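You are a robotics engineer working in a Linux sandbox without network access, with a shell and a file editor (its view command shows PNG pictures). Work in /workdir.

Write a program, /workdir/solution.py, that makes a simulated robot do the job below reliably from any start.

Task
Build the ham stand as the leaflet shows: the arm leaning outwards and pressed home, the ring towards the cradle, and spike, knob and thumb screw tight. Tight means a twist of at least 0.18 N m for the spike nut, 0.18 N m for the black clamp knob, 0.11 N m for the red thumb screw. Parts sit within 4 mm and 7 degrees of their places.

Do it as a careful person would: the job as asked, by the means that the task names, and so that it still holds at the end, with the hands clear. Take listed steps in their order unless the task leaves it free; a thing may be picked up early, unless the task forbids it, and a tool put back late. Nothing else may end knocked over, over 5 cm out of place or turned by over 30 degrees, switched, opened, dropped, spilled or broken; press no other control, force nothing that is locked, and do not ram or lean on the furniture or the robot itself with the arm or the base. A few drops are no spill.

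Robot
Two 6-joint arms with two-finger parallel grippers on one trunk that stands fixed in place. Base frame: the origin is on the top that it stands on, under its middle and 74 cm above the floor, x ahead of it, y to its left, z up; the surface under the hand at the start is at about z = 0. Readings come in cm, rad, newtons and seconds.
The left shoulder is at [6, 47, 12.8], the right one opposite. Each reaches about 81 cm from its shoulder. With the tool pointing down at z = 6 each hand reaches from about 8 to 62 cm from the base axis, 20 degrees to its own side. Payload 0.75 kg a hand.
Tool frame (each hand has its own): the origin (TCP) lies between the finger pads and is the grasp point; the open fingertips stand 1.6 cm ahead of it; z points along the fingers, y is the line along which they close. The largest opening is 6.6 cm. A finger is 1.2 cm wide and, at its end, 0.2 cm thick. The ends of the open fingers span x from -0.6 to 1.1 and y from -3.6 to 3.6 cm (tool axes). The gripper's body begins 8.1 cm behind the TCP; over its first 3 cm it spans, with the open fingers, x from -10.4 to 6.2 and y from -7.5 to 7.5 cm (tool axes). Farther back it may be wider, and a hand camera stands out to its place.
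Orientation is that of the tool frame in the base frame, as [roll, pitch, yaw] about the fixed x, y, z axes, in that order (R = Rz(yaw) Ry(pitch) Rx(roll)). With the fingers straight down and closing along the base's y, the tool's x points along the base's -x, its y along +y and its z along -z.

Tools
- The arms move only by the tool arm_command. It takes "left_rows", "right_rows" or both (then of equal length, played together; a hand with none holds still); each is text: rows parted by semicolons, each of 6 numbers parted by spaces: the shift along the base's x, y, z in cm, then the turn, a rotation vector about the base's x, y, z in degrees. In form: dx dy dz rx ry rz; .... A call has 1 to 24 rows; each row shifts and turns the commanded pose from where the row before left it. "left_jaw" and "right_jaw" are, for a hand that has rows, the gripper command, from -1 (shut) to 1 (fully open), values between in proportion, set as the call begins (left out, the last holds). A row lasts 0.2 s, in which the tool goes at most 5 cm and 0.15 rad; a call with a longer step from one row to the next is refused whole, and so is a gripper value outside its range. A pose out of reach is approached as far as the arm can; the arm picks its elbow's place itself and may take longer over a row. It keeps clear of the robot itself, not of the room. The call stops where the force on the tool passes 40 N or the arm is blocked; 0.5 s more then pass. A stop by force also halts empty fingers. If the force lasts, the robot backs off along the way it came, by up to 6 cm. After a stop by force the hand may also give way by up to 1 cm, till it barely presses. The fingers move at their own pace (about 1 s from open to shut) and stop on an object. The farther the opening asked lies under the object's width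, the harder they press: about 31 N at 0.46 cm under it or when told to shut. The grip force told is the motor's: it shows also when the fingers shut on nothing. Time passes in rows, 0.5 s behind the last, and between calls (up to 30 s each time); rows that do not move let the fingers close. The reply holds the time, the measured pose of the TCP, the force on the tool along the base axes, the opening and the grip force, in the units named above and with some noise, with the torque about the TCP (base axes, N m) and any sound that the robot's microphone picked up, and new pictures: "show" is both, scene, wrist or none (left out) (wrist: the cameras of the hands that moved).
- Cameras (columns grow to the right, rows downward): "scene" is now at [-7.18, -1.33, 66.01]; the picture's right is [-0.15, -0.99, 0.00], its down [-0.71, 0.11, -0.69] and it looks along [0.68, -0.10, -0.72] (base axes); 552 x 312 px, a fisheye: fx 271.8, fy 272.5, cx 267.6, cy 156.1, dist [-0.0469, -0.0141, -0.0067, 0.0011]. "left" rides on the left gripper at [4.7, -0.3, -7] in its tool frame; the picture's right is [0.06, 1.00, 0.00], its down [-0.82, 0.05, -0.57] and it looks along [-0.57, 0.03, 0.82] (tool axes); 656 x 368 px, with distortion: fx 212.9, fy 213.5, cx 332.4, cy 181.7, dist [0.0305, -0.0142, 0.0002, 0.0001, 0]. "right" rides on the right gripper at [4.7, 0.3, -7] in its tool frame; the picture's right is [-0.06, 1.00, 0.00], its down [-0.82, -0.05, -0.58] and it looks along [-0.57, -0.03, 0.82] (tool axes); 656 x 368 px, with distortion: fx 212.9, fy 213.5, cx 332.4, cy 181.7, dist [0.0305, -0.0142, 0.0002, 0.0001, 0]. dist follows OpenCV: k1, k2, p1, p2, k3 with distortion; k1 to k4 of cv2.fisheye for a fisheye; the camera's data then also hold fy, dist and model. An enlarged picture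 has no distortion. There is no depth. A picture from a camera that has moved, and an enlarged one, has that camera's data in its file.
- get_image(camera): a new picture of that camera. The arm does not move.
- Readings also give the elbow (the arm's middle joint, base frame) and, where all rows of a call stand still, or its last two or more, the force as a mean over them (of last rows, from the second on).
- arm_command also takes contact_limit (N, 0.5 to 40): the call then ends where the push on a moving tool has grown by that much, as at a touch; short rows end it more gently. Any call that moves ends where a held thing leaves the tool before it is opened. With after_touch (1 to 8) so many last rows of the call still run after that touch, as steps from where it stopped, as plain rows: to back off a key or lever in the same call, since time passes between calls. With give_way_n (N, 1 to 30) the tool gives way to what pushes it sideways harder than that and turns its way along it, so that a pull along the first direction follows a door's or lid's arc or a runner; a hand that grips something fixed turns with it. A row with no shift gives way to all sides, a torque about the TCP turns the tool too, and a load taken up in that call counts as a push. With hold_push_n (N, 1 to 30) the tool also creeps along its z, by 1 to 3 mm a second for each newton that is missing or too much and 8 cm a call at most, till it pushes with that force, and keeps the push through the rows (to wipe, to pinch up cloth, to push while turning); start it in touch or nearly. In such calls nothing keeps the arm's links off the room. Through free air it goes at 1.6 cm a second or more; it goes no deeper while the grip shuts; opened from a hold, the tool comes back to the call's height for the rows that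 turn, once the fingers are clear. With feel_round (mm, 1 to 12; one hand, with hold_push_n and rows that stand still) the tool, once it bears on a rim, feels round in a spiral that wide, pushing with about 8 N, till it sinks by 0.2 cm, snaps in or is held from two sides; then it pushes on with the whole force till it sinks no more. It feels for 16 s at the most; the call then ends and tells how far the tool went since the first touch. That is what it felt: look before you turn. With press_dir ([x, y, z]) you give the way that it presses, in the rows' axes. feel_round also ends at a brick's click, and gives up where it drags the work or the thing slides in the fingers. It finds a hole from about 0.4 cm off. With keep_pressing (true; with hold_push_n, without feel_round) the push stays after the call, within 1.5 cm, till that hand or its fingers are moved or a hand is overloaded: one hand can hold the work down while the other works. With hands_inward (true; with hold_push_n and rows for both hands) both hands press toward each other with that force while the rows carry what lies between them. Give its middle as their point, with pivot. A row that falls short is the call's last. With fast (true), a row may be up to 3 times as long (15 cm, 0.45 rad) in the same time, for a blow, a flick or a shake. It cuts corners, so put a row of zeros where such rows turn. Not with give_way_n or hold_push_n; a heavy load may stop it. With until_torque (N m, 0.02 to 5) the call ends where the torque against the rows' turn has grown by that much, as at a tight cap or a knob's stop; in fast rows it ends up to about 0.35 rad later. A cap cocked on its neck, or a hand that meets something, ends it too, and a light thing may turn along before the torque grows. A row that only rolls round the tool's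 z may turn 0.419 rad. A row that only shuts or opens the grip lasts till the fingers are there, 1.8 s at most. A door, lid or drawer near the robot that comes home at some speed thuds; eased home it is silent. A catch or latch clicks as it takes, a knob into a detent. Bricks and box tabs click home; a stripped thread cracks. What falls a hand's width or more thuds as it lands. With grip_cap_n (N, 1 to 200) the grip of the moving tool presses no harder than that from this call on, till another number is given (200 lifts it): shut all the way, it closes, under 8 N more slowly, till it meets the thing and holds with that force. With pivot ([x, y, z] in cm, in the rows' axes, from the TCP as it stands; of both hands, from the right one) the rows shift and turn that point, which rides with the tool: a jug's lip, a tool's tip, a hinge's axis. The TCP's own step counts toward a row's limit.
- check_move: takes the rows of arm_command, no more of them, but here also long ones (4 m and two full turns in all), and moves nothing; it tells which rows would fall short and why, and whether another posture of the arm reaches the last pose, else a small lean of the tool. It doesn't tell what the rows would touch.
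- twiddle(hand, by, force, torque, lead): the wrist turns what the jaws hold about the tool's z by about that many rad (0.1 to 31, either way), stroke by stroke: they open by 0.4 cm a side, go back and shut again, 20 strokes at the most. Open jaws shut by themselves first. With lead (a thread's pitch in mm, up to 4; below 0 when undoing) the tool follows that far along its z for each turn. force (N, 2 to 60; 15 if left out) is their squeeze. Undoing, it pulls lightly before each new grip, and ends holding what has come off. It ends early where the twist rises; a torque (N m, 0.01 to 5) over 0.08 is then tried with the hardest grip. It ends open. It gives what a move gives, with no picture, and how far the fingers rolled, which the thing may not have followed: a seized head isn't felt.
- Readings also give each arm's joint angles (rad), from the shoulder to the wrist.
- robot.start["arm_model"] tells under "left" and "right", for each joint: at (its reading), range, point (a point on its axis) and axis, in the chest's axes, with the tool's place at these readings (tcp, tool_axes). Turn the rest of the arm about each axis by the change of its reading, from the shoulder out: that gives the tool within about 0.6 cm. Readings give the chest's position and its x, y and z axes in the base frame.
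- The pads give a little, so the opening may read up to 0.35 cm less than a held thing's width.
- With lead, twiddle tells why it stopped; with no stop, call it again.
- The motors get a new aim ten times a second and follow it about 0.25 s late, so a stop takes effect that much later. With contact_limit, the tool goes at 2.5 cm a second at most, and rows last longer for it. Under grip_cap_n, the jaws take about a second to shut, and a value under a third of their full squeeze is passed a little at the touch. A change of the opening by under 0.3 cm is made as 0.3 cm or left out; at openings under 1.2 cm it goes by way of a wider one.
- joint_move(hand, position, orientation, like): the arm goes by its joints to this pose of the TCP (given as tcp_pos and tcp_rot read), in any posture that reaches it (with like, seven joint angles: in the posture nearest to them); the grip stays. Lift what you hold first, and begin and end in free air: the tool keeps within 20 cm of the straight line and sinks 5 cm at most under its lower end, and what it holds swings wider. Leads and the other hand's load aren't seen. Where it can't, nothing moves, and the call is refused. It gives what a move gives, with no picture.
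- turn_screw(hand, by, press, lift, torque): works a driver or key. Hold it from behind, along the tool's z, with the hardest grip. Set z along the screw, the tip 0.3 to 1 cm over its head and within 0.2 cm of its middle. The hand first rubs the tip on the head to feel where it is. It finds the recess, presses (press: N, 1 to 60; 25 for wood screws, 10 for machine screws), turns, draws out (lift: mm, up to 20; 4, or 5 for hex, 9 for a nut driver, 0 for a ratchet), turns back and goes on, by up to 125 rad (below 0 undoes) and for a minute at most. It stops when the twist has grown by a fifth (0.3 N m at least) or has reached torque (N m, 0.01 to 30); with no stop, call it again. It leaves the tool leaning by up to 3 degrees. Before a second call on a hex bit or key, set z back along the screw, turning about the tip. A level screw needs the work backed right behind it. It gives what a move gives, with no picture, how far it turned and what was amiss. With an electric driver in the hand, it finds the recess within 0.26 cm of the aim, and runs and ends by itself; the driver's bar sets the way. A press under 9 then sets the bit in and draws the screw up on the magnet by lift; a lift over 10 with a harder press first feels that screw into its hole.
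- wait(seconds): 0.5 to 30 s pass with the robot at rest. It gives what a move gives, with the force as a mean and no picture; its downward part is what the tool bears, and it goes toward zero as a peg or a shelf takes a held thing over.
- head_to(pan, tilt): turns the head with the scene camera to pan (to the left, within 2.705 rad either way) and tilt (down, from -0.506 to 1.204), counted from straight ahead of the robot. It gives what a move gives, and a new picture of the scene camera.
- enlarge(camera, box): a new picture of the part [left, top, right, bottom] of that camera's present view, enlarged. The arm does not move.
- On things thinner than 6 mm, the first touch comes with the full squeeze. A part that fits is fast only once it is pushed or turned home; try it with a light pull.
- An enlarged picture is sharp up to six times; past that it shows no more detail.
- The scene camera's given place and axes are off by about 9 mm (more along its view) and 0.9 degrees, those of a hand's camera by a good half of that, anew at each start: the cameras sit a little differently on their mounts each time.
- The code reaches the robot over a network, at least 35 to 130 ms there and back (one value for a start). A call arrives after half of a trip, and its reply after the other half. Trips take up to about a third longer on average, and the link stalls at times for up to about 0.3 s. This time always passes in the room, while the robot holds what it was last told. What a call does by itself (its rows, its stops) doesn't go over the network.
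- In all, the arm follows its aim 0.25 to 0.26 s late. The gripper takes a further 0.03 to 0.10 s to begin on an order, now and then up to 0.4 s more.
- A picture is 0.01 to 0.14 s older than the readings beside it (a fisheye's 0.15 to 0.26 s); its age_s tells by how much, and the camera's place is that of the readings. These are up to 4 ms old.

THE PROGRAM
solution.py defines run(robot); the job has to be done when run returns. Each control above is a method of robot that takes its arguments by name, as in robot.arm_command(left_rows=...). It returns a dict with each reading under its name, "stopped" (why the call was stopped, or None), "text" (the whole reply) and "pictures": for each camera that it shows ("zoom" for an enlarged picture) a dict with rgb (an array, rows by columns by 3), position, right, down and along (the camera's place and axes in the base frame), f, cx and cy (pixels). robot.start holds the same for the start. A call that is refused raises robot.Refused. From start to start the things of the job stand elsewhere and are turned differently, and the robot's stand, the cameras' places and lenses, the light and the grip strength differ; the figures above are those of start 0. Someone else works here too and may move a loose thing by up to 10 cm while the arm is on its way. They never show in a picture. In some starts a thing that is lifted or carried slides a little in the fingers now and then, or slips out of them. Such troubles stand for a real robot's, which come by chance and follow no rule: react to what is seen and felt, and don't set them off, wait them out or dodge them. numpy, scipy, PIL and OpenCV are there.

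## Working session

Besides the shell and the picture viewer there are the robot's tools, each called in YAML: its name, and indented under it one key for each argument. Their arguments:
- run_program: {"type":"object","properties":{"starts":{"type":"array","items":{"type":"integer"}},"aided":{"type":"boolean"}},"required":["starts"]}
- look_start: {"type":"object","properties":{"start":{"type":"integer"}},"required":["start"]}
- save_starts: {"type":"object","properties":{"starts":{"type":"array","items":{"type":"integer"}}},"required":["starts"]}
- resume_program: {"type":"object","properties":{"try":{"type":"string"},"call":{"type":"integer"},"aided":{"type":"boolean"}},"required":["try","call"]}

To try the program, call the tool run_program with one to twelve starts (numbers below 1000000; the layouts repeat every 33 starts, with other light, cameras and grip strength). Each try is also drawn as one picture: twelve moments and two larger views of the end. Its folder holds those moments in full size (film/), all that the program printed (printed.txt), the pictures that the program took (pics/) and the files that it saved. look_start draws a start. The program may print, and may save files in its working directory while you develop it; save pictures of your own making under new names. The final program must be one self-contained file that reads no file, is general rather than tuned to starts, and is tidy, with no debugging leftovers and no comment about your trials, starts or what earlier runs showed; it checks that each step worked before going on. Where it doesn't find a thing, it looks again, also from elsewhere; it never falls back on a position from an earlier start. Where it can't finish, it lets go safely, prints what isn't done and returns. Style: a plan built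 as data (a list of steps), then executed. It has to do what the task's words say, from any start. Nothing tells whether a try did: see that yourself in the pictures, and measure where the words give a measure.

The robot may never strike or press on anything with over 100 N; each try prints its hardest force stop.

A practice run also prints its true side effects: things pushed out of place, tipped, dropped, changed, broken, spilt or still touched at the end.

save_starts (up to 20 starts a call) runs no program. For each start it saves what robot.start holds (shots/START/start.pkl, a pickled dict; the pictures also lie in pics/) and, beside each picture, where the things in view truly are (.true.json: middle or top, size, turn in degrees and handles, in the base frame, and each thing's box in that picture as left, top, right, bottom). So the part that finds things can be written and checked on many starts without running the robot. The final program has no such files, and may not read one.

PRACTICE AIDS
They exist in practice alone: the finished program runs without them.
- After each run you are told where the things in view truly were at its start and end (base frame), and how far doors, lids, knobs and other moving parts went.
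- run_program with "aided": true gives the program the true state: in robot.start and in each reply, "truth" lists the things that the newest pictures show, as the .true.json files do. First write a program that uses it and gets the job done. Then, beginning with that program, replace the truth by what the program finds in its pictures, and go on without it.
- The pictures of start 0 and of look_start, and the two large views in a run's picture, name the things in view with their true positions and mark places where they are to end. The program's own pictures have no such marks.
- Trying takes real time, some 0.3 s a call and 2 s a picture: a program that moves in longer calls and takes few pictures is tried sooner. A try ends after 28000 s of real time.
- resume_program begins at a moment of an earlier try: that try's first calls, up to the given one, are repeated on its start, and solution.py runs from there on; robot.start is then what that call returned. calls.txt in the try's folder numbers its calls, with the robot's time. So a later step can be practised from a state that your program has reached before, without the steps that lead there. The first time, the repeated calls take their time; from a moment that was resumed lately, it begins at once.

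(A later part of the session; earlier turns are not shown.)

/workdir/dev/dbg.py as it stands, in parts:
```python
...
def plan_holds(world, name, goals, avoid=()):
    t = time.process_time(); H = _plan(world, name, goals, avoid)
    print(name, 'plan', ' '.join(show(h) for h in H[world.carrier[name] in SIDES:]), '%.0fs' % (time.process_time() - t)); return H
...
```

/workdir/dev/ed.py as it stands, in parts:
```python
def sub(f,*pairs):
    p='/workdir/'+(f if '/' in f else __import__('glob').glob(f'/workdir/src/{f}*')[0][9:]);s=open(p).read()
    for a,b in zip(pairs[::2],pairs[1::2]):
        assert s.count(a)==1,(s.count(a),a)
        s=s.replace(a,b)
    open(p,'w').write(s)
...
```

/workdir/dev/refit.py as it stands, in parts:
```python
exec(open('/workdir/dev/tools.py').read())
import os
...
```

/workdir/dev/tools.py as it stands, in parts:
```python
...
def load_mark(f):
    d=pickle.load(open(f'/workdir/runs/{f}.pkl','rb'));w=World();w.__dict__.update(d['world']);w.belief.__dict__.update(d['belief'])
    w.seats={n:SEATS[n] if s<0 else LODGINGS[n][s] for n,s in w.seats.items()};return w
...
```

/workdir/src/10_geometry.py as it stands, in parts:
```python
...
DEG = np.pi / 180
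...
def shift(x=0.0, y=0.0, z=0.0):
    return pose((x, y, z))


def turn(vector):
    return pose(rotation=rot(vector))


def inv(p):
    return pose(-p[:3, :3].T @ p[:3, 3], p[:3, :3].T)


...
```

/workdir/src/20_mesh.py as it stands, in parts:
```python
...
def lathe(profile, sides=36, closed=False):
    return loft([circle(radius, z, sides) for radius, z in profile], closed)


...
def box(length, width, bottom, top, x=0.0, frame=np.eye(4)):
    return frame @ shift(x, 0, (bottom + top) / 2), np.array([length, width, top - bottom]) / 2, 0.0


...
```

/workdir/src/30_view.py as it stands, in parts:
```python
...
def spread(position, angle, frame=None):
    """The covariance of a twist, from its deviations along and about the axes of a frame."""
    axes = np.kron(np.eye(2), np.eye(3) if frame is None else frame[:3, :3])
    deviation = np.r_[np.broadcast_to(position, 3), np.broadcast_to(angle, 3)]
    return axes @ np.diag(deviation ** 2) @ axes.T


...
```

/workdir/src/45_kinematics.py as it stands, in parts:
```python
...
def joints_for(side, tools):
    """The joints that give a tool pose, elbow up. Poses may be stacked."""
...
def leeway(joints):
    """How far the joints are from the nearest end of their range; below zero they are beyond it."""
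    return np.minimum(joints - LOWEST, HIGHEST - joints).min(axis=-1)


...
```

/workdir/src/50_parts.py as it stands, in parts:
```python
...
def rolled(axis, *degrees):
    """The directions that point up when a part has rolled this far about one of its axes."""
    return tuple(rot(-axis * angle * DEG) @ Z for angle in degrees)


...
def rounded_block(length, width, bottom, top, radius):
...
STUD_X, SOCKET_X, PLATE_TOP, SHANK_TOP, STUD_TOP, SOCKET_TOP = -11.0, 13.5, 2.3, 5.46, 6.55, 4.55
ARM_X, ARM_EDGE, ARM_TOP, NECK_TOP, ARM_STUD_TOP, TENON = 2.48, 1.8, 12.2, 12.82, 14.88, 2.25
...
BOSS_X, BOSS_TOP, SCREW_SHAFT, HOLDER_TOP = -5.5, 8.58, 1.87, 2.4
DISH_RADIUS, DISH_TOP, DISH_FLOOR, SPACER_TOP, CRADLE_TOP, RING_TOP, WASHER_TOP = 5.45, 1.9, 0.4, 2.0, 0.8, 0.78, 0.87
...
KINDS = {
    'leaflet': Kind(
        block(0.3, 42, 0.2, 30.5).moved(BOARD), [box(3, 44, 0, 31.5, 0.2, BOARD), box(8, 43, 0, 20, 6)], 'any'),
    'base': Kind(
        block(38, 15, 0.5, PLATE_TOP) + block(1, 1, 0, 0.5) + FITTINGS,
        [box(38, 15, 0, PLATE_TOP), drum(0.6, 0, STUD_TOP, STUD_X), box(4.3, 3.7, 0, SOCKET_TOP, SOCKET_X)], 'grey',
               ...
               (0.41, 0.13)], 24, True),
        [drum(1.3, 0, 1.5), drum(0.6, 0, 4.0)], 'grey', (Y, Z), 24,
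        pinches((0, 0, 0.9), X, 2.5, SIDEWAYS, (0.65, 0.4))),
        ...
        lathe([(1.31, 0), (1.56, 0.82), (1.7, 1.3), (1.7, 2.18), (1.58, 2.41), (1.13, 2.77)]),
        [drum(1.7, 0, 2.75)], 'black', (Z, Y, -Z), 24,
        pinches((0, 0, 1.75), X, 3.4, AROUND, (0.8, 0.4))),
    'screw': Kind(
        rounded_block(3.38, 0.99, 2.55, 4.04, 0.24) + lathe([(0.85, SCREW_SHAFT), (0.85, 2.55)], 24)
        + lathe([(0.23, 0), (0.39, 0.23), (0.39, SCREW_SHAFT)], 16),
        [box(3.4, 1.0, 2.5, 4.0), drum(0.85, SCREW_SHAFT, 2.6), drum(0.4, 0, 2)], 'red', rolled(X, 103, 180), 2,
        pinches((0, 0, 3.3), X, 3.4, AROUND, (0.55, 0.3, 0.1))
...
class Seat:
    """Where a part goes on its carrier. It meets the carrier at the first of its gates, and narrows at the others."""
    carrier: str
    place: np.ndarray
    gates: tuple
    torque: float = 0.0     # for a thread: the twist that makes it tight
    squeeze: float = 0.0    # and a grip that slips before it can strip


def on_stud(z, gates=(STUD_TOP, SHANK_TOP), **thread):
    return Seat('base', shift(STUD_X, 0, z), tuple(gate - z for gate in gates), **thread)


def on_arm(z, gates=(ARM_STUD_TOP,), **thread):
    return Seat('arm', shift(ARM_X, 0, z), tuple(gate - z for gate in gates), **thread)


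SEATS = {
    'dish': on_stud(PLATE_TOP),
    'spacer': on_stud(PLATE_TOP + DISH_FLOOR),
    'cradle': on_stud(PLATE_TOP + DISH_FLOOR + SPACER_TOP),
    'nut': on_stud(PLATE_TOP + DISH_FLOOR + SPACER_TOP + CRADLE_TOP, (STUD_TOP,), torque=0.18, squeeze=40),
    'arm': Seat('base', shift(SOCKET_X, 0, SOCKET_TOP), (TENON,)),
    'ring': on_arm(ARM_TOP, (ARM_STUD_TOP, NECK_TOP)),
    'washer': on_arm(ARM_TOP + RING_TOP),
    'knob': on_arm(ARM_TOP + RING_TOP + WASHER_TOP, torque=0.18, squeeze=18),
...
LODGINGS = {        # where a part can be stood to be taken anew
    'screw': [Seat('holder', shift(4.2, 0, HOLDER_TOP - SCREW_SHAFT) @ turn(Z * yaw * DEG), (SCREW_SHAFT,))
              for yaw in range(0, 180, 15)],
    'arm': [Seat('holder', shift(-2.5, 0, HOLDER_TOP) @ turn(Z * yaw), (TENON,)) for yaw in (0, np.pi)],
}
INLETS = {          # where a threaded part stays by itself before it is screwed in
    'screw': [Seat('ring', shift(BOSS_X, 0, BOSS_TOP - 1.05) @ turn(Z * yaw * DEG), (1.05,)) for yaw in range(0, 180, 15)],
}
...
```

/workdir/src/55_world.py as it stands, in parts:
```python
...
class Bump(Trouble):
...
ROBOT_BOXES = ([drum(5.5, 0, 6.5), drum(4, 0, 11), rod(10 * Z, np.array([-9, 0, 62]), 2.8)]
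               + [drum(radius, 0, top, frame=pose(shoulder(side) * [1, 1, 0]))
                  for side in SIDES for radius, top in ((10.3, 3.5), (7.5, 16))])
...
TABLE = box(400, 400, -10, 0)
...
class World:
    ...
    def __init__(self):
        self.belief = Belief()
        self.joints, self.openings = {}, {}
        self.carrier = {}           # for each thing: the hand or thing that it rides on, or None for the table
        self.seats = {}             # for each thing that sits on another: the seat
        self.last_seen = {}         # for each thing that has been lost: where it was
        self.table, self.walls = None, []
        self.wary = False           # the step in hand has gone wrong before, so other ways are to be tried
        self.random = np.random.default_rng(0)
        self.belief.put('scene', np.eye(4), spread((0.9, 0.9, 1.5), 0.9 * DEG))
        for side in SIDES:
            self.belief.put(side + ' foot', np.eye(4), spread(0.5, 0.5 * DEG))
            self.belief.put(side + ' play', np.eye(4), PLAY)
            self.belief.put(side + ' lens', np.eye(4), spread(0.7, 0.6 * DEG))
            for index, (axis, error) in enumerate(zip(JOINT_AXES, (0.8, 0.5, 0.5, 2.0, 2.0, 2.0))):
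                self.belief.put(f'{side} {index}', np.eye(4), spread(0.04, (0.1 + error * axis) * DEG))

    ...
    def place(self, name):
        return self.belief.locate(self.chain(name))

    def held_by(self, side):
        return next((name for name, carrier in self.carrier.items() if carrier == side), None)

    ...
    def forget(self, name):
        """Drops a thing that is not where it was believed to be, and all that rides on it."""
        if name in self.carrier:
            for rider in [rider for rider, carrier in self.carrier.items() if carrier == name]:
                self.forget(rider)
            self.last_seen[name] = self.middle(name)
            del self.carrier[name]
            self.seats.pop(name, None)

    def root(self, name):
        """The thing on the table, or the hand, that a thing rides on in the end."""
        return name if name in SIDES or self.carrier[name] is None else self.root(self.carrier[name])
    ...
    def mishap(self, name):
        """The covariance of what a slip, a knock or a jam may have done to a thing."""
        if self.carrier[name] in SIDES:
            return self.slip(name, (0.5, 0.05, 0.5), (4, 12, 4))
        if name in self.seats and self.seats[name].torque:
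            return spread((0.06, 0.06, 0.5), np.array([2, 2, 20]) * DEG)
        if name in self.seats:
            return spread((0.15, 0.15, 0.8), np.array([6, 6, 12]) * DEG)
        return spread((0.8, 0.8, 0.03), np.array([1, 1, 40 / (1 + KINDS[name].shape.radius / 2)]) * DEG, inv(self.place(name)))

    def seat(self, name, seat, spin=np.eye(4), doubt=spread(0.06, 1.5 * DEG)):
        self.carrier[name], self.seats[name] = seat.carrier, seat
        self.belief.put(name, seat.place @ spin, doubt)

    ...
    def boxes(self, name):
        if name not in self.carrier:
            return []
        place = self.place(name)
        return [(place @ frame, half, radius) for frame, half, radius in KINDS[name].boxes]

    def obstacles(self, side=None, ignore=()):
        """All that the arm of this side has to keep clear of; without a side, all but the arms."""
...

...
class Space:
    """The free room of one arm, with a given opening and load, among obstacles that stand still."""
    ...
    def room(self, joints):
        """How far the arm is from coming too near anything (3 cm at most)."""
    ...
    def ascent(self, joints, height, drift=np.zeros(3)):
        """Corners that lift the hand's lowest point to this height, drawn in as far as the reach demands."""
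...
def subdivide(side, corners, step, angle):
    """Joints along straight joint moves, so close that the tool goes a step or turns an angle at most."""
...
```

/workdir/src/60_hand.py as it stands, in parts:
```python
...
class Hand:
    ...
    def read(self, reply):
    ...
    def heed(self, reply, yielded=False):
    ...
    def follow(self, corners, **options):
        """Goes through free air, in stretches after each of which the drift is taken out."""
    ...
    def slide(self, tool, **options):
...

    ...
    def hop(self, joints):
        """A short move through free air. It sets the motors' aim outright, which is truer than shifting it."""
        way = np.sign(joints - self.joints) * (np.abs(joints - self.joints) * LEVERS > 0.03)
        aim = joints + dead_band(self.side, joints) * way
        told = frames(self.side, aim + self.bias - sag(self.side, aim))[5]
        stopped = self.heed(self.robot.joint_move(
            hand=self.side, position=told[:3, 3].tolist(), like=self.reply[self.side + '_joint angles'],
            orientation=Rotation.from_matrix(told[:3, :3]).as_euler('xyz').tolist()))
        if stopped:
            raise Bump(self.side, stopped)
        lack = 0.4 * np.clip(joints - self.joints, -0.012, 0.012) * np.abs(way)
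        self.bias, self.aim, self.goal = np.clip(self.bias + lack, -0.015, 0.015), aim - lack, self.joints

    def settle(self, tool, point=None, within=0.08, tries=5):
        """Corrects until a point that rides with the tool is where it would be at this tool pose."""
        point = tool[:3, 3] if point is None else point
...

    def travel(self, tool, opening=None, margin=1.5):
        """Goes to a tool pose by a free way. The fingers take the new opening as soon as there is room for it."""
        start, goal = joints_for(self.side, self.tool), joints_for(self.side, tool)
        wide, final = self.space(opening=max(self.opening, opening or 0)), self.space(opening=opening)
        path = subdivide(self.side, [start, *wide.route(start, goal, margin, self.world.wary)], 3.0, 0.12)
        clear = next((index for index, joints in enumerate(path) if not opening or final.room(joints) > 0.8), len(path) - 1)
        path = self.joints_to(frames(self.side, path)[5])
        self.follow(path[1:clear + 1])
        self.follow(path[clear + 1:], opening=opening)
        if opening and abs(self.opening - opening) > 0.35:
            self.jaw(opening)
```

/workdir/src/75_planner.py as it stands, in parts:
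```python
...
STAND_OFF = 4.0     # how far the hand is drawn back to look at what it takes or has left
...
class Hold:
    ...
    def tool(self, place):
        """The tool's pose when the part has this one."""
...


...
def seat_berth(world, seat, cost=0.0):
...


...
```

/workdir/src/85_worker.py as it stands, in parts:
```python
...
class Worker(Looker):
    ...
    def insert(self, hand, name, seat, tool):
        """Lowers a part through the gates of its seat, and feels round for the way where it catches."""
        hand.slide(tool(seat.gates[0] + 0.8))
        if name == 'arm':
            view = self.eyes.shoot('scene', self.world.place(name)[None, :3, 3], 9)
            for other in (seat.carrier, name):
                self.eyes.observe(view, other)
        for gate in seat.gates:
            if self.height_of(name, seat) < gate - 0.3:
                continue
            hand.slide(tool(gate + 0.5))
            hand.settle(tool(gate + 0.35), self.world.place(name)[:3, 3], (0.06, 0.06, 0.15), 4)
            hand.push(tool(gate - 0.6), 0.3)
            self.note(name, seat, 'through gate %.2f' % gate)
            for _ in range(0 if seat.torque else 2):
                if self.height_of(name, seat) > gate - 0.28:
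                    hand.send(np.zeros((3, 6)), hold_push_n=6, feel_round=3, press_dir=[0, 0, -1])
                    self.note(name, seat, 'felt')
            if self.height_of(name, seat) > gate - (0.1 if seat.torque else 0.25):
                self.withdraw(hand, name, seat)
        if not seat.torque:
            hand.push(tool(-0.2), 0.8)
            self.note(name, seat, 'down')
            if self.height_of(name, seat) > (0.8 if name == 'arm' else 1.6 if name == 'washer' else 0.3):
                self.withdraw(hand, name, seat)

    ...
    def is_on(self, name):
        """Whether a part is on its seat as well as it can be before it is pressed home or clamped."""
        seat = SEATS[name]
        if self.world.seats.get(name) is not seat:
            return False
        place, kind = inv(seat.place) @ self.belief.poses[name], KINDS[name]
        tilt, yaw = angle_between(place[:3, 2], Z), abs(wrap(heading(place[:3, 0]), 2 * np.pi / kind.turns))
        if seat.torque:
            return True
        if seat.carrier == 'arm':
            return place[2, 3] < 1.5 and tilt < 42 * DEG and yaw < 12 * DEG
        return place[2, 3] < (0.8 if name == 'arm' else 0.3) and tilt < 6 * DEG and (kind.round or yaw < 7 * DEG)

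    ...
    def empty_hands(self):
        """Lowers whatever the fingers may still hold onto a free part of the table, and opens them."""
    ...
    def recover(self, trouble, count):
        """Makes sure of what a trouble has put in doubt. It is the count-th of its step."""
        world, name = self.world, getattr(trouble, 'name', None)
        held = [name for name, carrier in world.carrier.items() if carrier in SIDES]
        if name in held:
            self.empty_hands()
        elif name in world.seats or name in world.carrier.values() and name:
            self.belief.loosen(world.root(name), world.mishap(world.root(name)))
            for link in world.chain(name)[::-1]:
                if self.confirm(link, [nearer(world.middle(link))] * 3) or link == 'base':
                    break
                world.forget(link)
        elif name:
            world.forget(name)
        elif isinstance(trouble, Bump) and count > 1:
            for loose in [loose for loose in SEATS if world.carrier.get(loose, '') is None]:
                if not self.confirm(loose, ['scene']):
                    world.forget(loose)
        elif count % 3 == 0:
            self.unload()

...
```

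```bash
cd /workdir && cat > tmp/s2.py <<'EOF'
exec(open('/workdir/dev/tools.py').read())
w=load_mark('032_start76/mark_265')
s='right';q=w.joints[s];print(q,leeway(q),w.openings,w.place(s))
H=plan_holds(w,'arm',[seat_berth(w,SEATS['arm'])])
goal=joints_for(s,H[0].tool(w.place('arm'))@shift(z=-STAND_OFF));start=joints_for(s,w.place(s))
print(start,goal)
sp=Space(s,[TABLE]+w.obstacles(s),max(w.openings[s],H[0].grasp.opening))
for j in subdivide(s,[start,goal],1.5,.1): print(sp.room(j))
for n,b in [('table',[TABLE]),('robot',ROBOT_BOXES),('arm',w.boxes('arm'))]:
    print(n,[round(Space(s,b,w.openings[s]).room(j),2) for j in subdivide(s,[start,goal],1.5,.1)])
print(len(sp.ascent(start,10)))
EOF
python3 tmp/s2.py; tail -5 runs/032_start76/calls.txt | cut -c1-300; ls runs/032_start76/film; grep -c "found no way" runs/0[23]*/printed.txt | grep -v ":0"
```

```text
[-0.458  0.325  2.312  0.616  1.293  0.313] 0.48769644170750226 {'left': 4.0, 'right': 4.65} [[ -0.243   0.928  -0.283  21.362]
 [  0.598   0.373   0.709 -43.903]
 [  0.764   0.003  -0.646   2.705]
 [  0.      0.      0.      1.   ]]
[-0.485  0.31   2.329  0.543  1.28   0.328] [-0.541  0.288  2.253  0.486  1.388  0.354]
-0.25540878587002414
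-0.1826471618832847
0.4886604710233936
table [np.float64(1.15), np.float64(2.05), np.float64(3.0)]
robot [np.float64(1.36), np.float64(2.08), np.float64(2.82)]
arm [np.float64(-0.26), np.float64(-0.18), np.float64(0.49)]
2
260 501.1 s enlarge
261 503.4 s arm_command
262 504.2 s joint_move
263 504.3 s enlarge
264 506.0 s arm_command
00_0s.png
01_12s.png
02_55s.png
03_80s.png
04_107s.png
05_137s.png
06_178s.png
07_227s.png
08_285s.png
09_364s.png
10_431s.png
11_506s.png
runs/032_start76/printed.txt:2
```

```bash
cd /workdir && cat dev/ed.py && python3 - <<'EOF'
exec(open('dev/ed.py').read())
sub('50', """        rounded_block(3.38, 0.99, 2.55, 4.04, 0.24) + lathe([(0.85, SCREW_SHAFT), (0.85, 2.55)], 24)
        + lathe([(0.23, 0), (0.39, 0.23), (0.39, SCREW_SHAFT)], 16),
        [box(3.4, 1.0, 2.5, 4.0),""", """        rounded_block(3.4, 1.0, 2.45, 4.03, 0.29) + lathe([(0.845, SCREW_SHAFT), (0.845, 2.45)], 24)
        + lathe([(0.25, 0), (0.387, 0.2), (0.387, SCREW_SHAFT)], 16),
        [box(3.4, 1.0, 2.45, 4.0),""",
"'grey', (Y, Z), 24,", "'grey', (Y, Z, *rolled(X, 115)), 24,",
"'black', (Z, Y, -Z), 24,", "'black', (Z, Y, -Z, *rolled(X, 73)), 24,",
"""    gates: tuple
    torque""", """    gates: tuple
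    slack: float = 0.3      # how far over its place it may be let go
    torque""",
"def on_stud(z, gates=(STUD_TOP, SHANK_TOP), **thread):", "def on_stud(z, gates=(STUD_TOP, SHANK_TOP), **more):",
"tuple(gate - z for gate in gates), **thread)\n\n\ndef on_arm(z, gates=(ARM_STUD_TOP,), **thread):", "tuple(gate - z for gate in gates), **more)\n\n\ndef on_arm(z, gates=(ARM_STUD_TOP,), **more):",
"tuple(gate - z for gate in gates), **thread)", "tuple(gate - z for gate in gates), **more)",
"shift(SOCKET_X, 0, SOCKET_TOP), (TENON,)),", "shift(SOCKET_X, 0, SOCKET_TOP), (TENON,), 0.8),",
"on_arm(ARM_TOP + RING_TOP),", "on_arm(ARM_TOP + RING_TOP, slack=1.6),",
"turn(Z * yaw * DEG), (SCREW_SHAFT,))", "turn(Z * yaw * DEG), (SCREW_SHAFT,), 1.0)",
"turn(Z * yaw), (TENON,))", "turn(Z * yaw), (TENON,), 0.8)",
"""turn(Z * yaw * DEG), (1.05,)) for yaw in range(0, 180, 15)],""", """turn(Z * yaw * DEG), (1.05,), 0.4)
              for yaw in range(0, 180, 15)],""")
sub('85', "(0.8 if name == 'arm' else 1.6 if name == 'washer' else 0.3)", "seat.slack",
"""            return place[2, 3] < 1.5 and tilt < 42 * DEG and yaw < 12 * DEG
        return place[2, 3] < (0.8 if name == 'arm' else 0.3) and tilt""", """            return place[2, 3] < seat.slack and tilt < 42 * DEG and yaw < 12 * DEG
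        return place[2, 3] < seat.slack and tilt""",
"""        if name in held:
            self.empty_hands()
""", """        for hand in self.hands.values():
            hand.back_off()
        if name in held:
            self.empty_hands()
""")
sub('60', """        stopped = self.heed(self.robot.joint_move(
            hand=self.side, position=told[:3, 3].tolist(), like=self.reply[self.side + '_joint angles'],
            orientation=Rotation.from_matrix(told[:3, :3]).as_euler('xyz').tolist()))
        if stopped:
            raise Bump(self.side, stopped)
""", """        try:
            stopped = self.heed(self.robot.joint_move(
                hand=self.side, position=told[:3, 3].tolist(), like=self.reply[self.side + '_joint angles'],
                orientation=Rotation.from_matrix(told[:3, :3]).as_euler('xyz').tolist()))
        except self.robot.Refused:
            self.follow([joints])
            return
        if stopped:
            raise Bump(self.side, stopped)
""", """    def travel(self, tool""", """    def back_off(self):
        \"\"\"Leaves a tight place: empty fingers go back the way they came, a load goes up.\"\"\"
        away = shift(z=3) @ self.tool if self.world.held_by(self.side) else self.tool @ shift(z=-3)
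        space, joints = self.space(), joints_for(self.side, np.array([self.tool, away]))
        if space.room(joints[0]) < min(0.4, space.room(joints[1]) - 0.1) and leeway(joints[1]) > -0.1:
            self.slide(away)

    def travel(self, tool""")
EOF
grep -n "onto the ring" runs/03*/printed.txt | grep -v calls; grep -n "screw down\|screw through\|screw felt" runs/03[12]*/printed.txt | grep -v start83 | cut -c6-150; grep -n "chart\|spacer" runs/032_start990015/printed.txt | cut -c1-160 | head -30
```

```text
def sub(f,*pairs):
    p='/workdir/'+(f if '/' in f else __import__('glob').glob(f'/workdir/src/{f}*')[0][9:]);s=open(p).read()
    for a,b in zip(pairs[::2],pairs[1::2]):
        assert s.count(a)==1,(s.count(a),a)
        s=s.replace(a,b)
    open(p,'w').write(s)
def between(f,a,b,new):
    """replaces from marker a up to (not including) marker b"""
    p='/workdir/'+(f if '/' in f else __import__('glob').glob(f'/workdir/src/{f}*')[0][9:]);s=open(p).read()
    assert s.count(a)==1,(s.count(a),a);i=s.index(a);j=s.index(b,i+1) if b else len(s)
    open(p,'w').write(s[:i]+new+s[j:])
runs/031_start49/printed.txt:285:fit: the screw does not go onto the ring
031_start39/printed.txt:266:   screw through gate 1.05 [0.02 0.04 0.96] axis [0.2 0.4] yaw -0.1 F [9.0, 22.4, 5.2] op 3.27
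031_start39/printed.txt:268:   screw felt [-0.05 -0.02  0.08] axis [0.1 2.7] yaw -1.1 F [-1.1, -3.3, 0.7] op 3.31
031_start39/printed.txt:269:   screw down [-0.03  0.06  0.08] axis [-0.4  0.5] yaw -0.2 F [-9.5, -22.5, -1.3] op 3.31
031_start45/printed.txt:333:   screw through gate 1.05 [-0.03  0.02  0.82] axis [-0.3  0.4] yaw -0.2 F [10.7, 24.1, 8.1] op 3.3
031_start45/printed.txt:335:   screw felt [ 0.03 -0.04 -0.01] axis [-0.2  2.7] yaw -0.3 F [-0.6, -0.2, 1.1] op 3.3
031_start45/printed.txt:336:   screw down [-0.01  0.06 -0.  ] axis [-0.2 -0. ] yaw -0.2 F [-11.7, -27.2, -4.6] op 3.3
031_start49/printed.txt:283:   screw through gate 1.05 [-0.06  0.03  0.72] axis [0.  0.5] yaw -0.4 F [9.0, 24.7, 7.9] op 3.28
031_start49/printed.txt:284:   screw down [-0.04  0.02  0.72] axis [0.2 1.3] yaw -0.3 F [8.7, 24.6, 8.8] op 3.28
031_start49/printed.txt:291:   screw through gate 1.05 [-0.04 -0.08  0.54] axis [-0.1  0. ] yaw -0.4 F [9.0, 23.1, 7.7] op 3.28
031_start49/printed.txt:292:   screw down [-0.03 -0.03  0.12] axis [-0.2  0.3] yaw -0.4 F [8.2, 22.5, 8.2] op 3.28
031_start59/printed.txt:258:   screw through gate 1.05 [-0.   -0.26  0.55] axis [0.  0.3] yaw 0.1 F [3.6, 4.6, 3.7] op 3.29
031_start59/printed.txt:259:   screw down [ 0.   -0.2   0.01] axis [0.5 0.2] yaw 0.2 F [1.4, 2.1, 6.0] op 3.29
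031_start60/printed.txt:294:   screw through gate 1.05 [-0.03 -0.02  0.78] axis [0.  0.5] yaw -0.0 F [5.5, 7.7, 6.0] op 3.26
031_start60/printed.txt:295:   screw felt [-0.   -0.18 -0.07] axis [0.7 3.5] yaw -4.6 F [1.3, -4.5, 11.6] op 3.26
031_start60/printed.txt:296:   screw down [-0.01  0.04 -0.09] axis [0.2 0.2] yaw 0.1 F [-6.0, -11.3, 7.2] op 3.3
032_start66/printed.txt:276:   screw through gate 1.05 [-0.03  0.01  0.5 ] axis [-0. -0.] yaw 0.1 F [1.2, -6.6, 4.5] op 3.28
032_start66/printed.txt:277:   screw down [-0.    0.01  0.23] axis [-0.   0.7] yaw -0.2 F [5.5, -16.9, 4.8] op 3.28
032_start67/printed.txt:253:   screw through gate 1.05 [-0.   -0.02  0.74] axis [-0.1 -0.3] yaw -179.7 F [5.6, 5.7, 6.4] op 3.28
032_start67/printed.txt:254:   screw down [0.01 0.02 0.03] axis [ 0.2 -0.5] yaw 180.0 F [1.0, -0.2, 3.9] op 3.28
032_start86/printed.txt:268:   screw through gate 1.05 [-0.06 -0.09  0.74] axis [-0.2  0.3] yaw -0.1 F [6.3, -14.2, 4.9] op 3.28
032_start86/printed.txt:269:   screw down [ 0.03 -0.03  0.12] axis [-0.2  0.3] yaw -0.1 F [6.6, -13.9, 4.9] op 3.28
032_start87/printed.txt:279:   screw through gate 1.05 [0.03 0.04 0.45] axis [0.4 0.1] yaw -179.9 F [1.3, 0.2, 3.9] op 3.28
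032_start87/printed.txt:280:   screw down [ 0.01 -0.07  0.08] axis [ 0.3 -0. ] yaw 180.0 F [4.0, -0.5, 8.4] op 3.28
032_start88/printed.txt:313:   screw through gate 1.87 [0.02 0.07 1.75] axis [ 0.1 -0.5] yaw -179.9 F [-0.3, 1.7, 10.3] op 3.27
032_start88/printed.txt:315:   screw felt [0.16 0.39 0.64] axis [ 1.  -1.1] yaw -179.6 F [-2.2, -2.2, 0.9] op 3.27
032_start88/printed.txt:316:   screw down [-0.15  0.14  0.62] axis [ 0.3 -0.6] yaw -179.6 F [-9.8, -9.6, 13.9] op 3.27
032_start88/printed.txt:323:   screw through gate 1.87 [-0.02  0.09  1.74] axis [ 0.2 -0.4] yaw 179.9 F [-2.3, -1.8, 8.8] op 3.27
032_start88/printed.txt:325:   screw felt [0.12 0.29 0.63] axis [ 0.1 -0.6] yaw -179.7 F [-2.1, -3.3, 0.8] op 3.27
032_start88/printed.txt:326:   screw down [-0.17  0.05  0.58] axis [ 0.2 -0.4] yaw -179.7 F [-10.0, -9.1, 15.8] op 3.27
032_start88/printed.txt:333:   screw through gate 1.87 [-0.02  0.03  1.77] axis [ 0.2 -0.3] yaw -179.8 F [-1.3, 3.4, 11.6] op 3.27
032_start88/printed.txt:335:   screw felt [0.04 0.3  0.41] axis [ 0.8 -0.8] yaw -179.7 F [-0.7, -2.6, 0.4] op 3.27
032_start88/printed.txt:336:   screw down [-0.11  0.16  0.39] axis [ 0.1 -0.7] yaw -179.6 F [-9.5, -10.2, 11.2] op 3.27
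032_start88/printed.txt:341:   screw through gate 1.87 [0.06 0.09 1.72] axis [ 0.  -0.1] yaw -179.9 F [-5.5, -5.8, 8.7] op 3.27
032_start88/printed.txt:343:   screw felt [0.06 0.52 0.43] axis [ 1.  -0.5] yaw -179.7 F [-2.0, -3.0, 0.3] op 3.27
032_start88/printed.txt:344:   screw down [-0.05  0.4   0.35] axis [ 0.1 -1. ] yaw -179.9 F [-7.4, -11.3, 10.7] op 3.27
032_start88/printed.txt:350:   screw through gate 1.87 [-0.01 -0.02  1.77] axis [0.1 0.1] yaw -179.9 F [-0.5, 0.4, 9.3] op 3.27
032_start88/printed.txt:352:   screw felt [0.09 0.43 0.46] axis [ 0.6 -0.5] yaw -179.6 F [-2.0, -2.9, 0.2] op 3.27
032_start88/printed.txt:353:   screw down [-0.15  0.24  0.37] axis [ 0.3 -0.7] yaw -179.7 F [-9.1, -10.8, 12.8] op 3.27
032_start88/printed.txt:359:   screw through gate 1.87 [ 0.02 -0.09  1.4 ] axis [ 0.1 -0. ] yaw -0.1 F [2.0, 0.5, 2.8] op 3.27
032_start88/printed.txt:360:   screw down [ 0.   -0.08  0.01] axis [ 0.2 -0.1] yaw 0.0 F [1.7, 1.1, 5.7] op 3.27
032_start88/printed.txt:385:   screw through gate 1.05 [0.08 0.01 0.77] axis [-0.1  0.5] yaw 0.0 F [11.1, 23.9, 6.9] op 3.27
032_start88/printed.txt:386:   screw down [-0.02  0.03  0.02] axis [-0.2  0.4] yaw -0.2 F [10.9, 23.7, 7.1] op 3.27
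032_start97/printed.txt:279:   screw through gate 1.05 [0.01 0.13 0.7 ] axis [ 0.  -0.4] yaw -180.0 F [3.9, 4.8, 5.6] op 3.28
032_start97/printed.txt:280:   screw down [0.   0.17 0.01] axis [-0.  -0.6] yaw 180.0 F [-1.7, -1.0, 2.2] op 3.28
032_start990004/printed.txt:281:   screw through gate 1.05 [-0.06  0.07  0.71] axis [-0.2 -0.6] yaw -179.8 F [2.8, 2.2, 7.6] op 3.29
032_start990004/printed.txt:282:   screw down [-0.03  0.14  0.23] axis [ 0.1 -0.6] yaw 179.9 F [2.4, 2.9, 6.0] op 3.29
032_start990014/printed.txt:342:   screw through gate 1.05 [ 0.03 -0.    0.8 ] axis [-0.3 -0.7] yaw -179.9 F [7.5, 7.6, 7.1] op 3.29
032_start990014/printed.txt:344:   screw felt [ 0.05  0.03 -0.01] axis [-0.3 -2. ] yaw -179.7 F [-0.4, 0.6, -0.1] op 3.29
032_start990014/printed.txt:345:   screw down [ 0.05 -0.11 -0.02] axis [-0.3  0. ] yaw 179.9 F [-9.5, -8.8, -1.8] op 3.29
3:leaflet 1.92; base 1.83; holder 1.88; arm 1.66; cradle 1.64; ring 1.56; dish 1.49; washer 1.73; knob 1.68; spacer 1.63; screw 1.62; nut 1.34;    #3 chart scen
44:== mark 104: begin fit spacer
45:spacer plan l(23,  3 t 0) l(b 36,  6 t 0) 20s
46:   #22 left spacer sup 0.76 surp 1.2 d [-0.01 -0.04 -0.02] [-0.7 -0.6 -1.4]
47:   #23 left spacer sup 0.74 surp 1.4 d [0.   0.04 0.03] [-0.3  0.5 -0.6]
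48:   #24 left spacer sup 0.65 surp 0.4 d [-0.03  0.    0.04] [-0.1  0.2  0.6]
49:== mark 117: pick spacer
50:spacer plan l(b 36,  6 t 0) 0s
51:INJECTED DROP spacer [31.12  2.64  8.76]
52:fit: DROP spacer
55:   #26 chart left MISSING ['spacer'] [('spacer', 1.13)]
56:spacer 1.32;    #27 chart scene spacer[30.8  1.8  3.3] MISSING [] []
57:== mark 133: begin fit spacer
58:spacer plan l(31,  2 t 0) l(b 36,  6 t 0) 27s
59:   #28 left spacer sup 0.31 surp 4.2 d [-0.33  0.31  0.43] [ 0.4 -0.3 -1. ]
60:   #28 left spacer WARY sup 0.31 surp 2.9 d [-0.32  0.34  0.43] [ 1.  -0.7  6. ]
61:fit: the spacer is not where it should be
65:spacer 1.20;    #30 chart left spacer[30.6  2.2  4.4] MISSING [] []
66:== mark 140: begin fit spacer
67:spacer plan l(31,  3 t47) l(b 36,  6 t45) 22s
68:   #31 left spacer sup 0.19 surp 2.5 d [-0.02  0.21 -0.32] [-0.1  0.2 -0.1]
69:   #31 left spacer WARY sup 0.27 surp 3.9 d [-1.04 -1.26  0.34] [-3.1  2.2  1.1]
70:fit: the spacer is not where it should be
74:   #33 chart left MISSING ['spacer'] [('spacer', 1.08)]
75:   #34 chart scene MISSING ['spacer'] [('spacer', 1.3)]
77:   #36 chart left MISSING ['spacer'] [('spacer', 1.15)]
79:   #38 chart left MISSING ['spacer'] [('spacer', 1.17)]
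85:   #40 chart right MISSING ['spacer'] [('spacer', 0.98), ('spacer', 0.93)]
88:   #42 chart left MISSING ['spacer'] [('spacer', 1.0)]
93:   #44 chart right MISSING ['spacer'] []
```

```bash
cd /workdir && python3 - <<'EOF'
exec(open('dev/ed.py').read())
sub('55', """        return spread((0.8, 0.8, 0.03), np.array([1, 1, 40 / (1 + KINDS[name].shape.radius / 2)]) * DEG, inv(self.place(name)))
""", """        rise, tilt = (0.7, 14) if name in self.last_seen and name in SEATS else (0.03, 1)      # it may lean on something
        yaw = 40 / (1 + KINDS[name].shape.radius / 2)
        return spread((0.8, 0.8, rise), np.array([tilt, tilt, yaw]) * DEG, inv(self.place(name)))
""", """        self.seats.pop(name, None)
        self.carrier[name] = side
""", """        self.seats.pop(name, None)
        self.last_seen.pop(name, None)
        self.carrier[name] = side
""", "# for each thing that has been lost: where it was", "# for each thing that has strayed since it was last taken: where it was")
EOF
cat dev/build.sh; dev/build.sh 032_start990015/mark_133 "('fit','spacer')"
```

```text
#!/bin/bash
# usage: build.sh [RESUME 'RUN/mark_N' or ''] [UNTIL python tuple]   (development build)   |   build.sh final
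cd /workdir
if [ "$1" = final ]; then cat src/*.py > solution.py
else cat src/*.py dev/dbg.py > solution.py; echo "RESUME = '$1'; UNTIL = ${2:-None}" >> solution.py; fi
python -m py_compile solution.py && wc -l solution.py; rm -rf __pycache__
2557 solution.py
```

resume_program:
  try: "032_start990015"
  call: 133

```text
start 990015: the program ran to its end; ended at 367 s after 50 calls; force stops 0; side effects: none; picture: runs/033_start990015/film.png
truly, at the start (base frame, cm): slate stand base middle [36.0, -5.0, 3.3], turned -90.0 degrees; steel drip dish middle [49.9, 21.7, 1.0], turned -98.0 degrees; black spacer middle [23.2, 2.9, 1.0], turned -64.0 degrees; steel ham cradle middle [16.3, 21.7, 2.1], turned 77.0 degrees; hoof ring middle [14.5, -16.5, 4.3], turned 81.0 degrees; thick brass washer middle [50.5, -5.5, 0.5], turned -171.0 degrees; spike nut middle [25.0, 34.7, 1.3], turned 117.0 degrees; wooden stand arm middle [13.0, -31.4, 1.7], turned -106.0 degrees; black clamp knob middle [29.8, -39.4, 1.4], turned 46.0 degrees; red thumb screw middle [36.6, -47.6, 0.9], turned 154.0 degrees; leaflet middle [65.1, -7.3, 13.3], turned -91.0 degrees; small parts holder middle [44.5, -35.0, 1.2], turned 180.0 degrees
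truly, at the end (base frame, cm): slate stand base middle [36.0, -5.0, 3.3], turned -90.0 degrees; steel drip dish middle [36.0, 6.0, 3.3], turned -127.0 degrees; black spacer middle [36.1, 6.0, 3.7], turned 12.0 degrees; steel ham cradle middle [16.3, 21.7, 2.1], turned 77.0 degrees; hoof ring middle [14.5, -16.5, 4.3], turned 81.0 degrees; thick brass washer middle [17.9, -6.0, 0.5], turned -155.0 degrees; spike nut middle [25.0, 34.7, 1.3], turned 117.0 degrees; wooden stand arm middle [13.0, -31.4, 1.7], turned -106.0 degrees; black clamp knob middle [29.8, -39.4, 1.4], turned 46.0 degrees; red thumb screw middle [36.6, -47.6, 0.9], turned 154.0 degrees; leaflet middle [65.1, -7.3, 13.3], turned -91.0 degrees; small parts holder middle [44.5, -35.0, 1.2], turned 180.0 degrees
                                                                                                                                                                                                                                                                                                                                                                                                                                                                                                                                                                                                                                                                                                                                                                                                                                                                                                                                                                                                                                                                                                                                                                                                                                                                                                                                                                                                                                                                                                                                                                                                                                                                       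                                                                                                                                                                                                                                                                                                                                                                                                                                                                                                                                                                                                                                                                                                                                                                                                                                            
calls 183 real 113 s | 137:spacer lies otherwise than planned | 153:DROP spacer
```

```bash
cd /workdir && grep -n "drag\|STOPPED\|reach\|begin" runs/032_start88/printed.txt | head -40 | cut -c1-200; for r in runs/032*; do echo $r; grep -a "twists" $r/printed.txt | awk '{print NF-1, $(NF-2), $(NF-1), $NF}' | tr '\n' '|'; echo; grep -a "^  stroke" $r/printed.txt | awk '{d=$8-$9; if (d>0.12) print "   slip", $0}' | cut -c1-110; tail -1 $r/printed.txt | cut -c1-300; done
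```

```text
4:== mark 13: begin calibrate left
11:== mark 28: begin calibrate right
18:== mark 47: begin find_all
19:== mark 47: begin draw_base
20:drag [10.23 -6.26 -9.15] (np.float64(13.5), array([-11.11,  11.99,   0.  ,   0.  ,  -0.  ,   0.17]), 'l(41, -2 t31)', ['cradle'])
33:   STOPPED stopped in row 5 (left hand): the force on the tool passed its limit at 40 N (the readings are from after the 
36:drag [ 9.99 -5.99 -8.82] (np.float64(13.5), array([-9.49, 13.07,  0.  , -0.  ,  0.  ,  0.24]), 'l(41, -2 t30)', [])
39:   STOPPED stopped in row 6 (left hand): the force on the tool passed its limit at 40 N (the readings are from after the 
42:drag [ 9.96 -6.14 -8.95] (np.float64(13.5), array([-11.11,  11.94,   0.  ,  -0.  ,  -0.  ,   0.17]), 'l(41, -2 t30)', [])
45:   STOPPED stopped in row 4 (left hand): the force on the tool passed its limit at 40 N (the readings are from after the 
49:drag [ 9.78 -6.17 -8.95] (np.float64(13.5), array([-11.11,  11.89,   0.  ,   0.  ,  -0.  ,   0.18]), 'l(41, -2 t30)', [])
52:   STOPPED stopped in row 4 (left hand): the force on the tool passed its limit at 40 N (the readings are from after the 
55:drag [10.05 -6.54 -9.33] (np.float64(13.5), array([-11.11,  11.88,   0.  ,   0.  ,  -0.  ,   0.18]), 'l(41, -2 t25)', [])
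58:   STOPPED stopped in row 4 (left hand): the force on the tool passed its limit at 40 N (the readings are from after the 
61:draw_base: the base does not come within reach
62:== mark 175: begin draw_base
63:drag [10.01 -6.72 -9.26] (np.float64(13.5), array([-5.82, 13.76,  0.  , -0.  , -0.  ,  0.34]), 'l(41, -2 t15)', [])
66:   STOPPED stopped in row 11 (left hand): the force on the tool passed its limit at 40 N (the readings are from after the
67:   STOPPED stopped in row 12 (left hand): the force on the tool passed its limit at 40 N (the readings are from after the
70:== mark 200: begin make_room
71:== mark 200: begin fit dish
85:== mark 229: begin fit spacer
101:== mark 254: begin fit cradle
118:== mark 278: begin fit nut
141:== mark 331: begin tighten nut
146:== mark 342: begin tighten nut
154:   STOPPED stopped in row 24 (left hand): the torque grew by the amount asked; the commanded pose is now the measured one
161:== mark 409: begin fit arm
186:== mark 459: begin press arm
190:== mark 476: begin fit ring
218:== mark 533: begin fit washer
241:== mark 585: begin fit knob
264:== mark 633: begin tighten knob
292:   STOPPED stopped in row 12 (left hand): the torque grew by the amount asked; the commanded pose is now the measured one
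300:== mark 797: begin fit screw
314:   STOPPED stopped in row 3 (right hand): it sank and bears again, or is held from two sides; the commanded pose is now t
318:== mark 826: begin fit screw
324:   STOPPED stopped in row 3 (right hand): it sank and bears again, or is held from two sides; the commanded pose is now t
328:== mark 838: begin fit screw
334:   STOPPED stopped in row 3 (right hand): it sank and bears again, or is held from two sides; the commanded pose is now t
runs/032_start66
9 0.26 0.32 0.34]|3 [0.28 0.3 0.36]|11 0.2 0.22 0.31]|
calls 760 real 2258 s | 82:spacer is not where it should be | 294:arm does not go onto base | 331:ring has slipped out of fingers
runs/032_start67
2 twists [0.3 0.39]|4 0.27 0.36 0.37]|2 twists [0.26 0.25]|
calls 729 real 2141 s | 71:dish is not where it should be
runs/032_start76
8 0.29 0.34 0.34]|
calls 265 real 1252 s | GAVE UP at ('fit', 'arm') | 265:it found no way there; nothing moved | 265:right hand has no free way | 265:right hand has no free way | 265:right hand has no free way | 265:right hand has no free way | 265:right hand has no free way | 265:right hand has no free way | 265:rig
runs/032_start83
10 0.26 0.33 0.32]|9 0.29 0.35 0.37]|
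calls 837 real 2473 s | GAVE UP at ('fit', 'screw') | 77:dish is not where it should be | 760:screw does not go onto holder | 770:screw does not go onto holder | 779:screw does not go onto holder | 789:screw does not go onto holder | 799:screw does not go onto holder | 808:screw does not go onto hol
runs/032_start86
2 twists [0.36 0.47]|4 0.33 0.32 0.35]|10 0.2 0.21 0.27]|
calls 793 real 2292 s
runs/032_start87
8 0.23 0.27 0.38]|9 0.32 0.4 ]|5 0.19 0.19 0.29]|
calls 786 real 2342 s
runs/032_start88
10 0.27 0.31 0.35]|3 [0.31 0.33 0.36]|2 twists [0.23 0.25]|
calls 1036 real 2727 s | 175:base does not come within reach | 336:nut is not where it should be | 826:screw does not go onto holder | 838:screw does not go onto holder | 850:screw does not go onto holder | 859:screw does not go onto holder | 868:screw does not go onto holder
runs/032_start97
10 0.28 0.34 0.34]|5 0.28 0.32 0.35]|2 twists [0.25 0.26]|
calls 776 real 2363 s
runs/032_start990004
7 0.18 0.32 0.35]|11 0.37 0.3 ]|4 0.27 0.2 ]|
calls 782 real 2297 s | 66:DROP dish | 115:DROP spacer | 162:DROP cradle | 205:DROP nut | 382:DROP ring
runs/032_start990007

calls 325 real 1415 s | GAVE UP at ('fit', 'nut') | 60:DROP dish | 104:DROP spacer | 189:DROP nut | 195:nut is not where it should be | 218:nut is not where it should be | 234:no hand can bring nut to its place | 241:nut is not where it should be | 261:nut is not where it should be | 281:nut is not 
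runs/032_start990014
13 0.31 0.32 0.34]|6 0.28 0.29 0.36]|7 0.2 0.2 0.27]|
calls 826 real 2460 s | 60:DROP washer | 67:knob is not where it should be | 129:DROP dish | 200:DROP cradle | 246:DROP nut | 380:DROP arm
runs/032_start990015

calls 296 real 1720 s | GAVE UP at ('fit', 'spacer') | 120:DROP spacer | 137:spacer is not where it should be | 143:spacer is not where it should be | 237:spacer is nowhere to be seen | 244:spacer is not where it should be | 251:spacer is not where it should be | 259:spacer is not where it should be
```

```bash
cd /workdir && cat dev/log.py; python3 dev/log.py 032_start88 76 90 | cut -c1-210;  python3 dev/log.py 032_start88 182 192 | cut -c1-210; sed -n 133,150p runs/032_start88/printed.txt | cut -c1-150
```

```text
exec(open('/workdir/dev/tools.py').read())
np.set_printoptions(precision=2)
L=pickle.load(open(f'runs/{sys.argv[1]}/log.pkl','rb'));a,b=map(int,sys.argv[2:4])
for e in L:
    if a<=e['n']<=b: print(e['n'],e['side'][0],len(e['rows']),'cmd',e['rows'].sum(0)[:3],'at',e['told'][:3,3],'F',e['w'][:3].round(0),'T',e['w'][3:],'op',e['op'],e['o'] or '',(e['stopped'] or '')[:40])
76 l 2 cmd [-0.56 -0.55 -1.9 ] at [40.86 -2.67  4.54] F [ 3. -2.  5.] T [ 0.1   0.19 -0.11] op 5.74  
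77 l 1 cmd [ 0.1  -0.04  0.21] at [40.85 -2.62  4.73] F [-5.  5. -2.] T [-0.08  0.12  0.02] op 5.74 {'hop': array([-1.1,  0.9, -0.2])} 
78 l 1 cmd [ 0.11 -0.09  0.02] at [40.86 -2.63  4.73] F [-3.  3. -0.] T [ 0.08  0.26 -0.05] op 5.74 {'hop': array([-1. ,  0.8, -0.2])} 
79 l 1 cmd [ 0.1  -0.08  0.02] at [40.98 -2.74  4.73] F [ 19. -19.  -1.] T [ 0.2   0.05 -0.08] op 5.74 {'hop': array([ 0.2, -0.3, -0.2])} 
80 l 1 cmd [-0.43 -0.14 -2.42] at [40.78 -2.82  3.88] F [-15.  16.   1.] T [-0.06 -0.28  0.1 ] op 5.74  
81 l 1 cmd [0. 0. 0.] at [40.86 -2.88  3.87] F [-16.  16.  -0.] T [-0.21 -0.9   0.42] op 4.19 {'grip_cap_n': 200} 
82 l 24 cmd [-5.26  7.77  1.1 ] at [40.82 -2.65  3.93] F [-17.  19.  -3.] T [-0.31 -0.18  0.19] op 4.19  stopped in row 5 (left hand): the force 
83 l 1 cmd [0. 0. 0.] at [40.83 -2.66  3.95] F [-8. 10.  0.] T [ 0.18  0.04 -0.1 ] op 5.78  
84 l 3 cmd [1.24 1.83 4.59] at [41.86 -1.12  6.91] F [ 1. -2. -6.] T [-0.23 -0.1   0.07] op 5.78  
85 l 12 cmd [-12.75   7.89  11.47] at [29.58  6.42 19.96] F [  6. -13.   3.] T [0.18 0.16 0.12] op 6.6  
86 l 3 cmd [-2.97  3.27  2.03] at [26.62  9.75 22.35] F [  4. -11.   4.] T [0.15 0.15 0.15] op 6.6  
88 l 14 cmd [ 0.43  0.55 -1.01] at [26.83 10.54 21.7 ] F [-5. 10. -5.] T [-0.19 -0.19 -0.04] op 6.6  
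89 l 3 cmd [-0.25  0.13  0.18] at [26.57 10.73 21.88] F [-5. 12. -6.] T [-0.15 -0.2  -0.04] op 6.6  
182 l 1 cmd [ 0.39 -0.44 -2.21] at [40.87 -2.27  5.23] F [-11.  16.  -0.] T [-0.04 -0.05 -0.01] op 5.18  
183 l 1 cmd [ 0.08  0.15 -0.05] at [40.92 -2.28  5.18] F [-6.  8. -0.] T [ 0.04 -0.08 -0.03] op 5.18 {'hop': array([-0.3, -1.6, -0. ])} 
184 l 1 cmd [0.03 0.16 0.  ] at [40.91 -2.01  5.12] F [-6.  9. -3.] T [-0.15 -0.18 -0.06] op 5.18 {'hop': array([-0.4,  1.1, -0.6])} 
185 l 1 cmd [ 0.04 -0.11  0.06] at [41.01 -2.1   5.21] F [-5.  8. -2.] T [0.24 0.08 0.01] op 5.18 {'hop': array([0.6, 0.2, 0.3])} 
186 l 2 cmd [ 0.03 -0.   -1.47] at [41.12 -2.23  4.74] F [-8. 14.  0.] T [0.15 0.21 0.02] op 5.18  
187 l 1 cmd [0. 0. 0.] at [41.13 -2.25  4.65] F [-2.  2.  7.] T [-0.43  0.01 -0.1 ] op 3.6 {'grip_cap_n': 200} 
188 l 24 cmd [0.25 9.95 1.08] at [41.08 -1.33  4.6 ] F [-10.  18.  -2.] T [-0.33 -0.19 -0.06] op 3.6  stopped in row 11 (left hand): the force
189 l 24 cmd [0.01 9.88 0.45] at [40.98 -0.14  4.56] F [-11.  17.  -3.] T [-0.48 -0.13 -0.13] op 3.6  stopped in row 12 (left hand): the force
190 l 24 cmd [-0.1   9.59  0.5 ] at [39.86  7.66  4.24] F [ 13. -24.  -2.] T [0.13 0.11 0.33] op 3.6  
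191 l 18 cmd [-2.22  8.11 -0.48] at [38.13 15.97  4.3 ] F [ 14. -21.  -6.] T [0.07 0.08 0.45] op 3.6  
192 l 1 cmd [-0.51 -1.55 -0.91] at [38.13 16.    4.31] F [-4.  5.  2.] T [-0.17 -0.02  0.01] op 3.6  
nut plan l(b 15, 20 t 0) 0s
   #64 left nut sup 0.82 surp 2.0 d [ 0.05 -0.02 -0.1 ] [ 0.2 -0.1  0.4]
   #64 left base sup 0.84 surp 1.0 d [-0.07  0.03 -0.05] [-0.2  0.   0.5]
   #64 left cradle sup 0.68 surp 1.1 d [ 0.03 -0.01  0.08] [-0.   0.1 -0.1]
   #64 left dish sup 0.97 surp 0.4 d [-0.01  0.01  0.  ] [ 0.1 -0.  -0.2]
   nut through gate 1.05 [0.01 0.   0.8 ] axis [-0.1  0. ] yaw 74.8 F [0.9, -0.2, 15.5] op 2.48
   #65 left nut sup 0.66 surp 1.0 d [0.   0.01 0.14] [ 0.5  0.1 -0.3]
== mark 331: let_go nut
== mark 331: begin tighten nut
   #66 left nut sup 0.44 surp 0.7 d [ 0.01 -0.05  0.03] [ 0.1  0.1 -0.7]
tighten: the nut is not where it should be
   #67 left base sup 0.96 surp 0.7 d [ 0.    0.01 -0.11] [0.2 0.1 0.2]
   #68 left nut sup 0.69 surp 0.5 d [-0.   -0.01  0.04] [-0.4 -0.  -0. ]
== mark 342: begin tighten nut
   #69 left nut sup 0.44 surp 0.8 d [0.01 0.07 0.08] [ 0.2  0.  -0.1]
  stroke 5.74 h 0.73 T 0.10 op 2.44 2.44 False [ 0.03 -0.04 -0.14]
  stroke 5.75 h 0.62 T -0.00 op 2.44 2.44 False [ 0.08 -0.07 -0.07]
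  stroke 5.74 h 0.50 T 0.06 op 2.44 2.44 False [ 0.01  0.   -0.13]
43:Drag needs ~25-33 N reading; waist saturates at lever > 55 cm; lifting the gripped end helps. False nut sightings score 1.0-1.15, true >= 1.22. travel() must not shut fingers at its start.
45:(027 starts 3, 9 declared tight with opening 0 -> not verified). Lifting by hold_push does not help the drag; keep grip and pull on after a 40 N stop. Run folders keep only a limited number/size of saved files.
```

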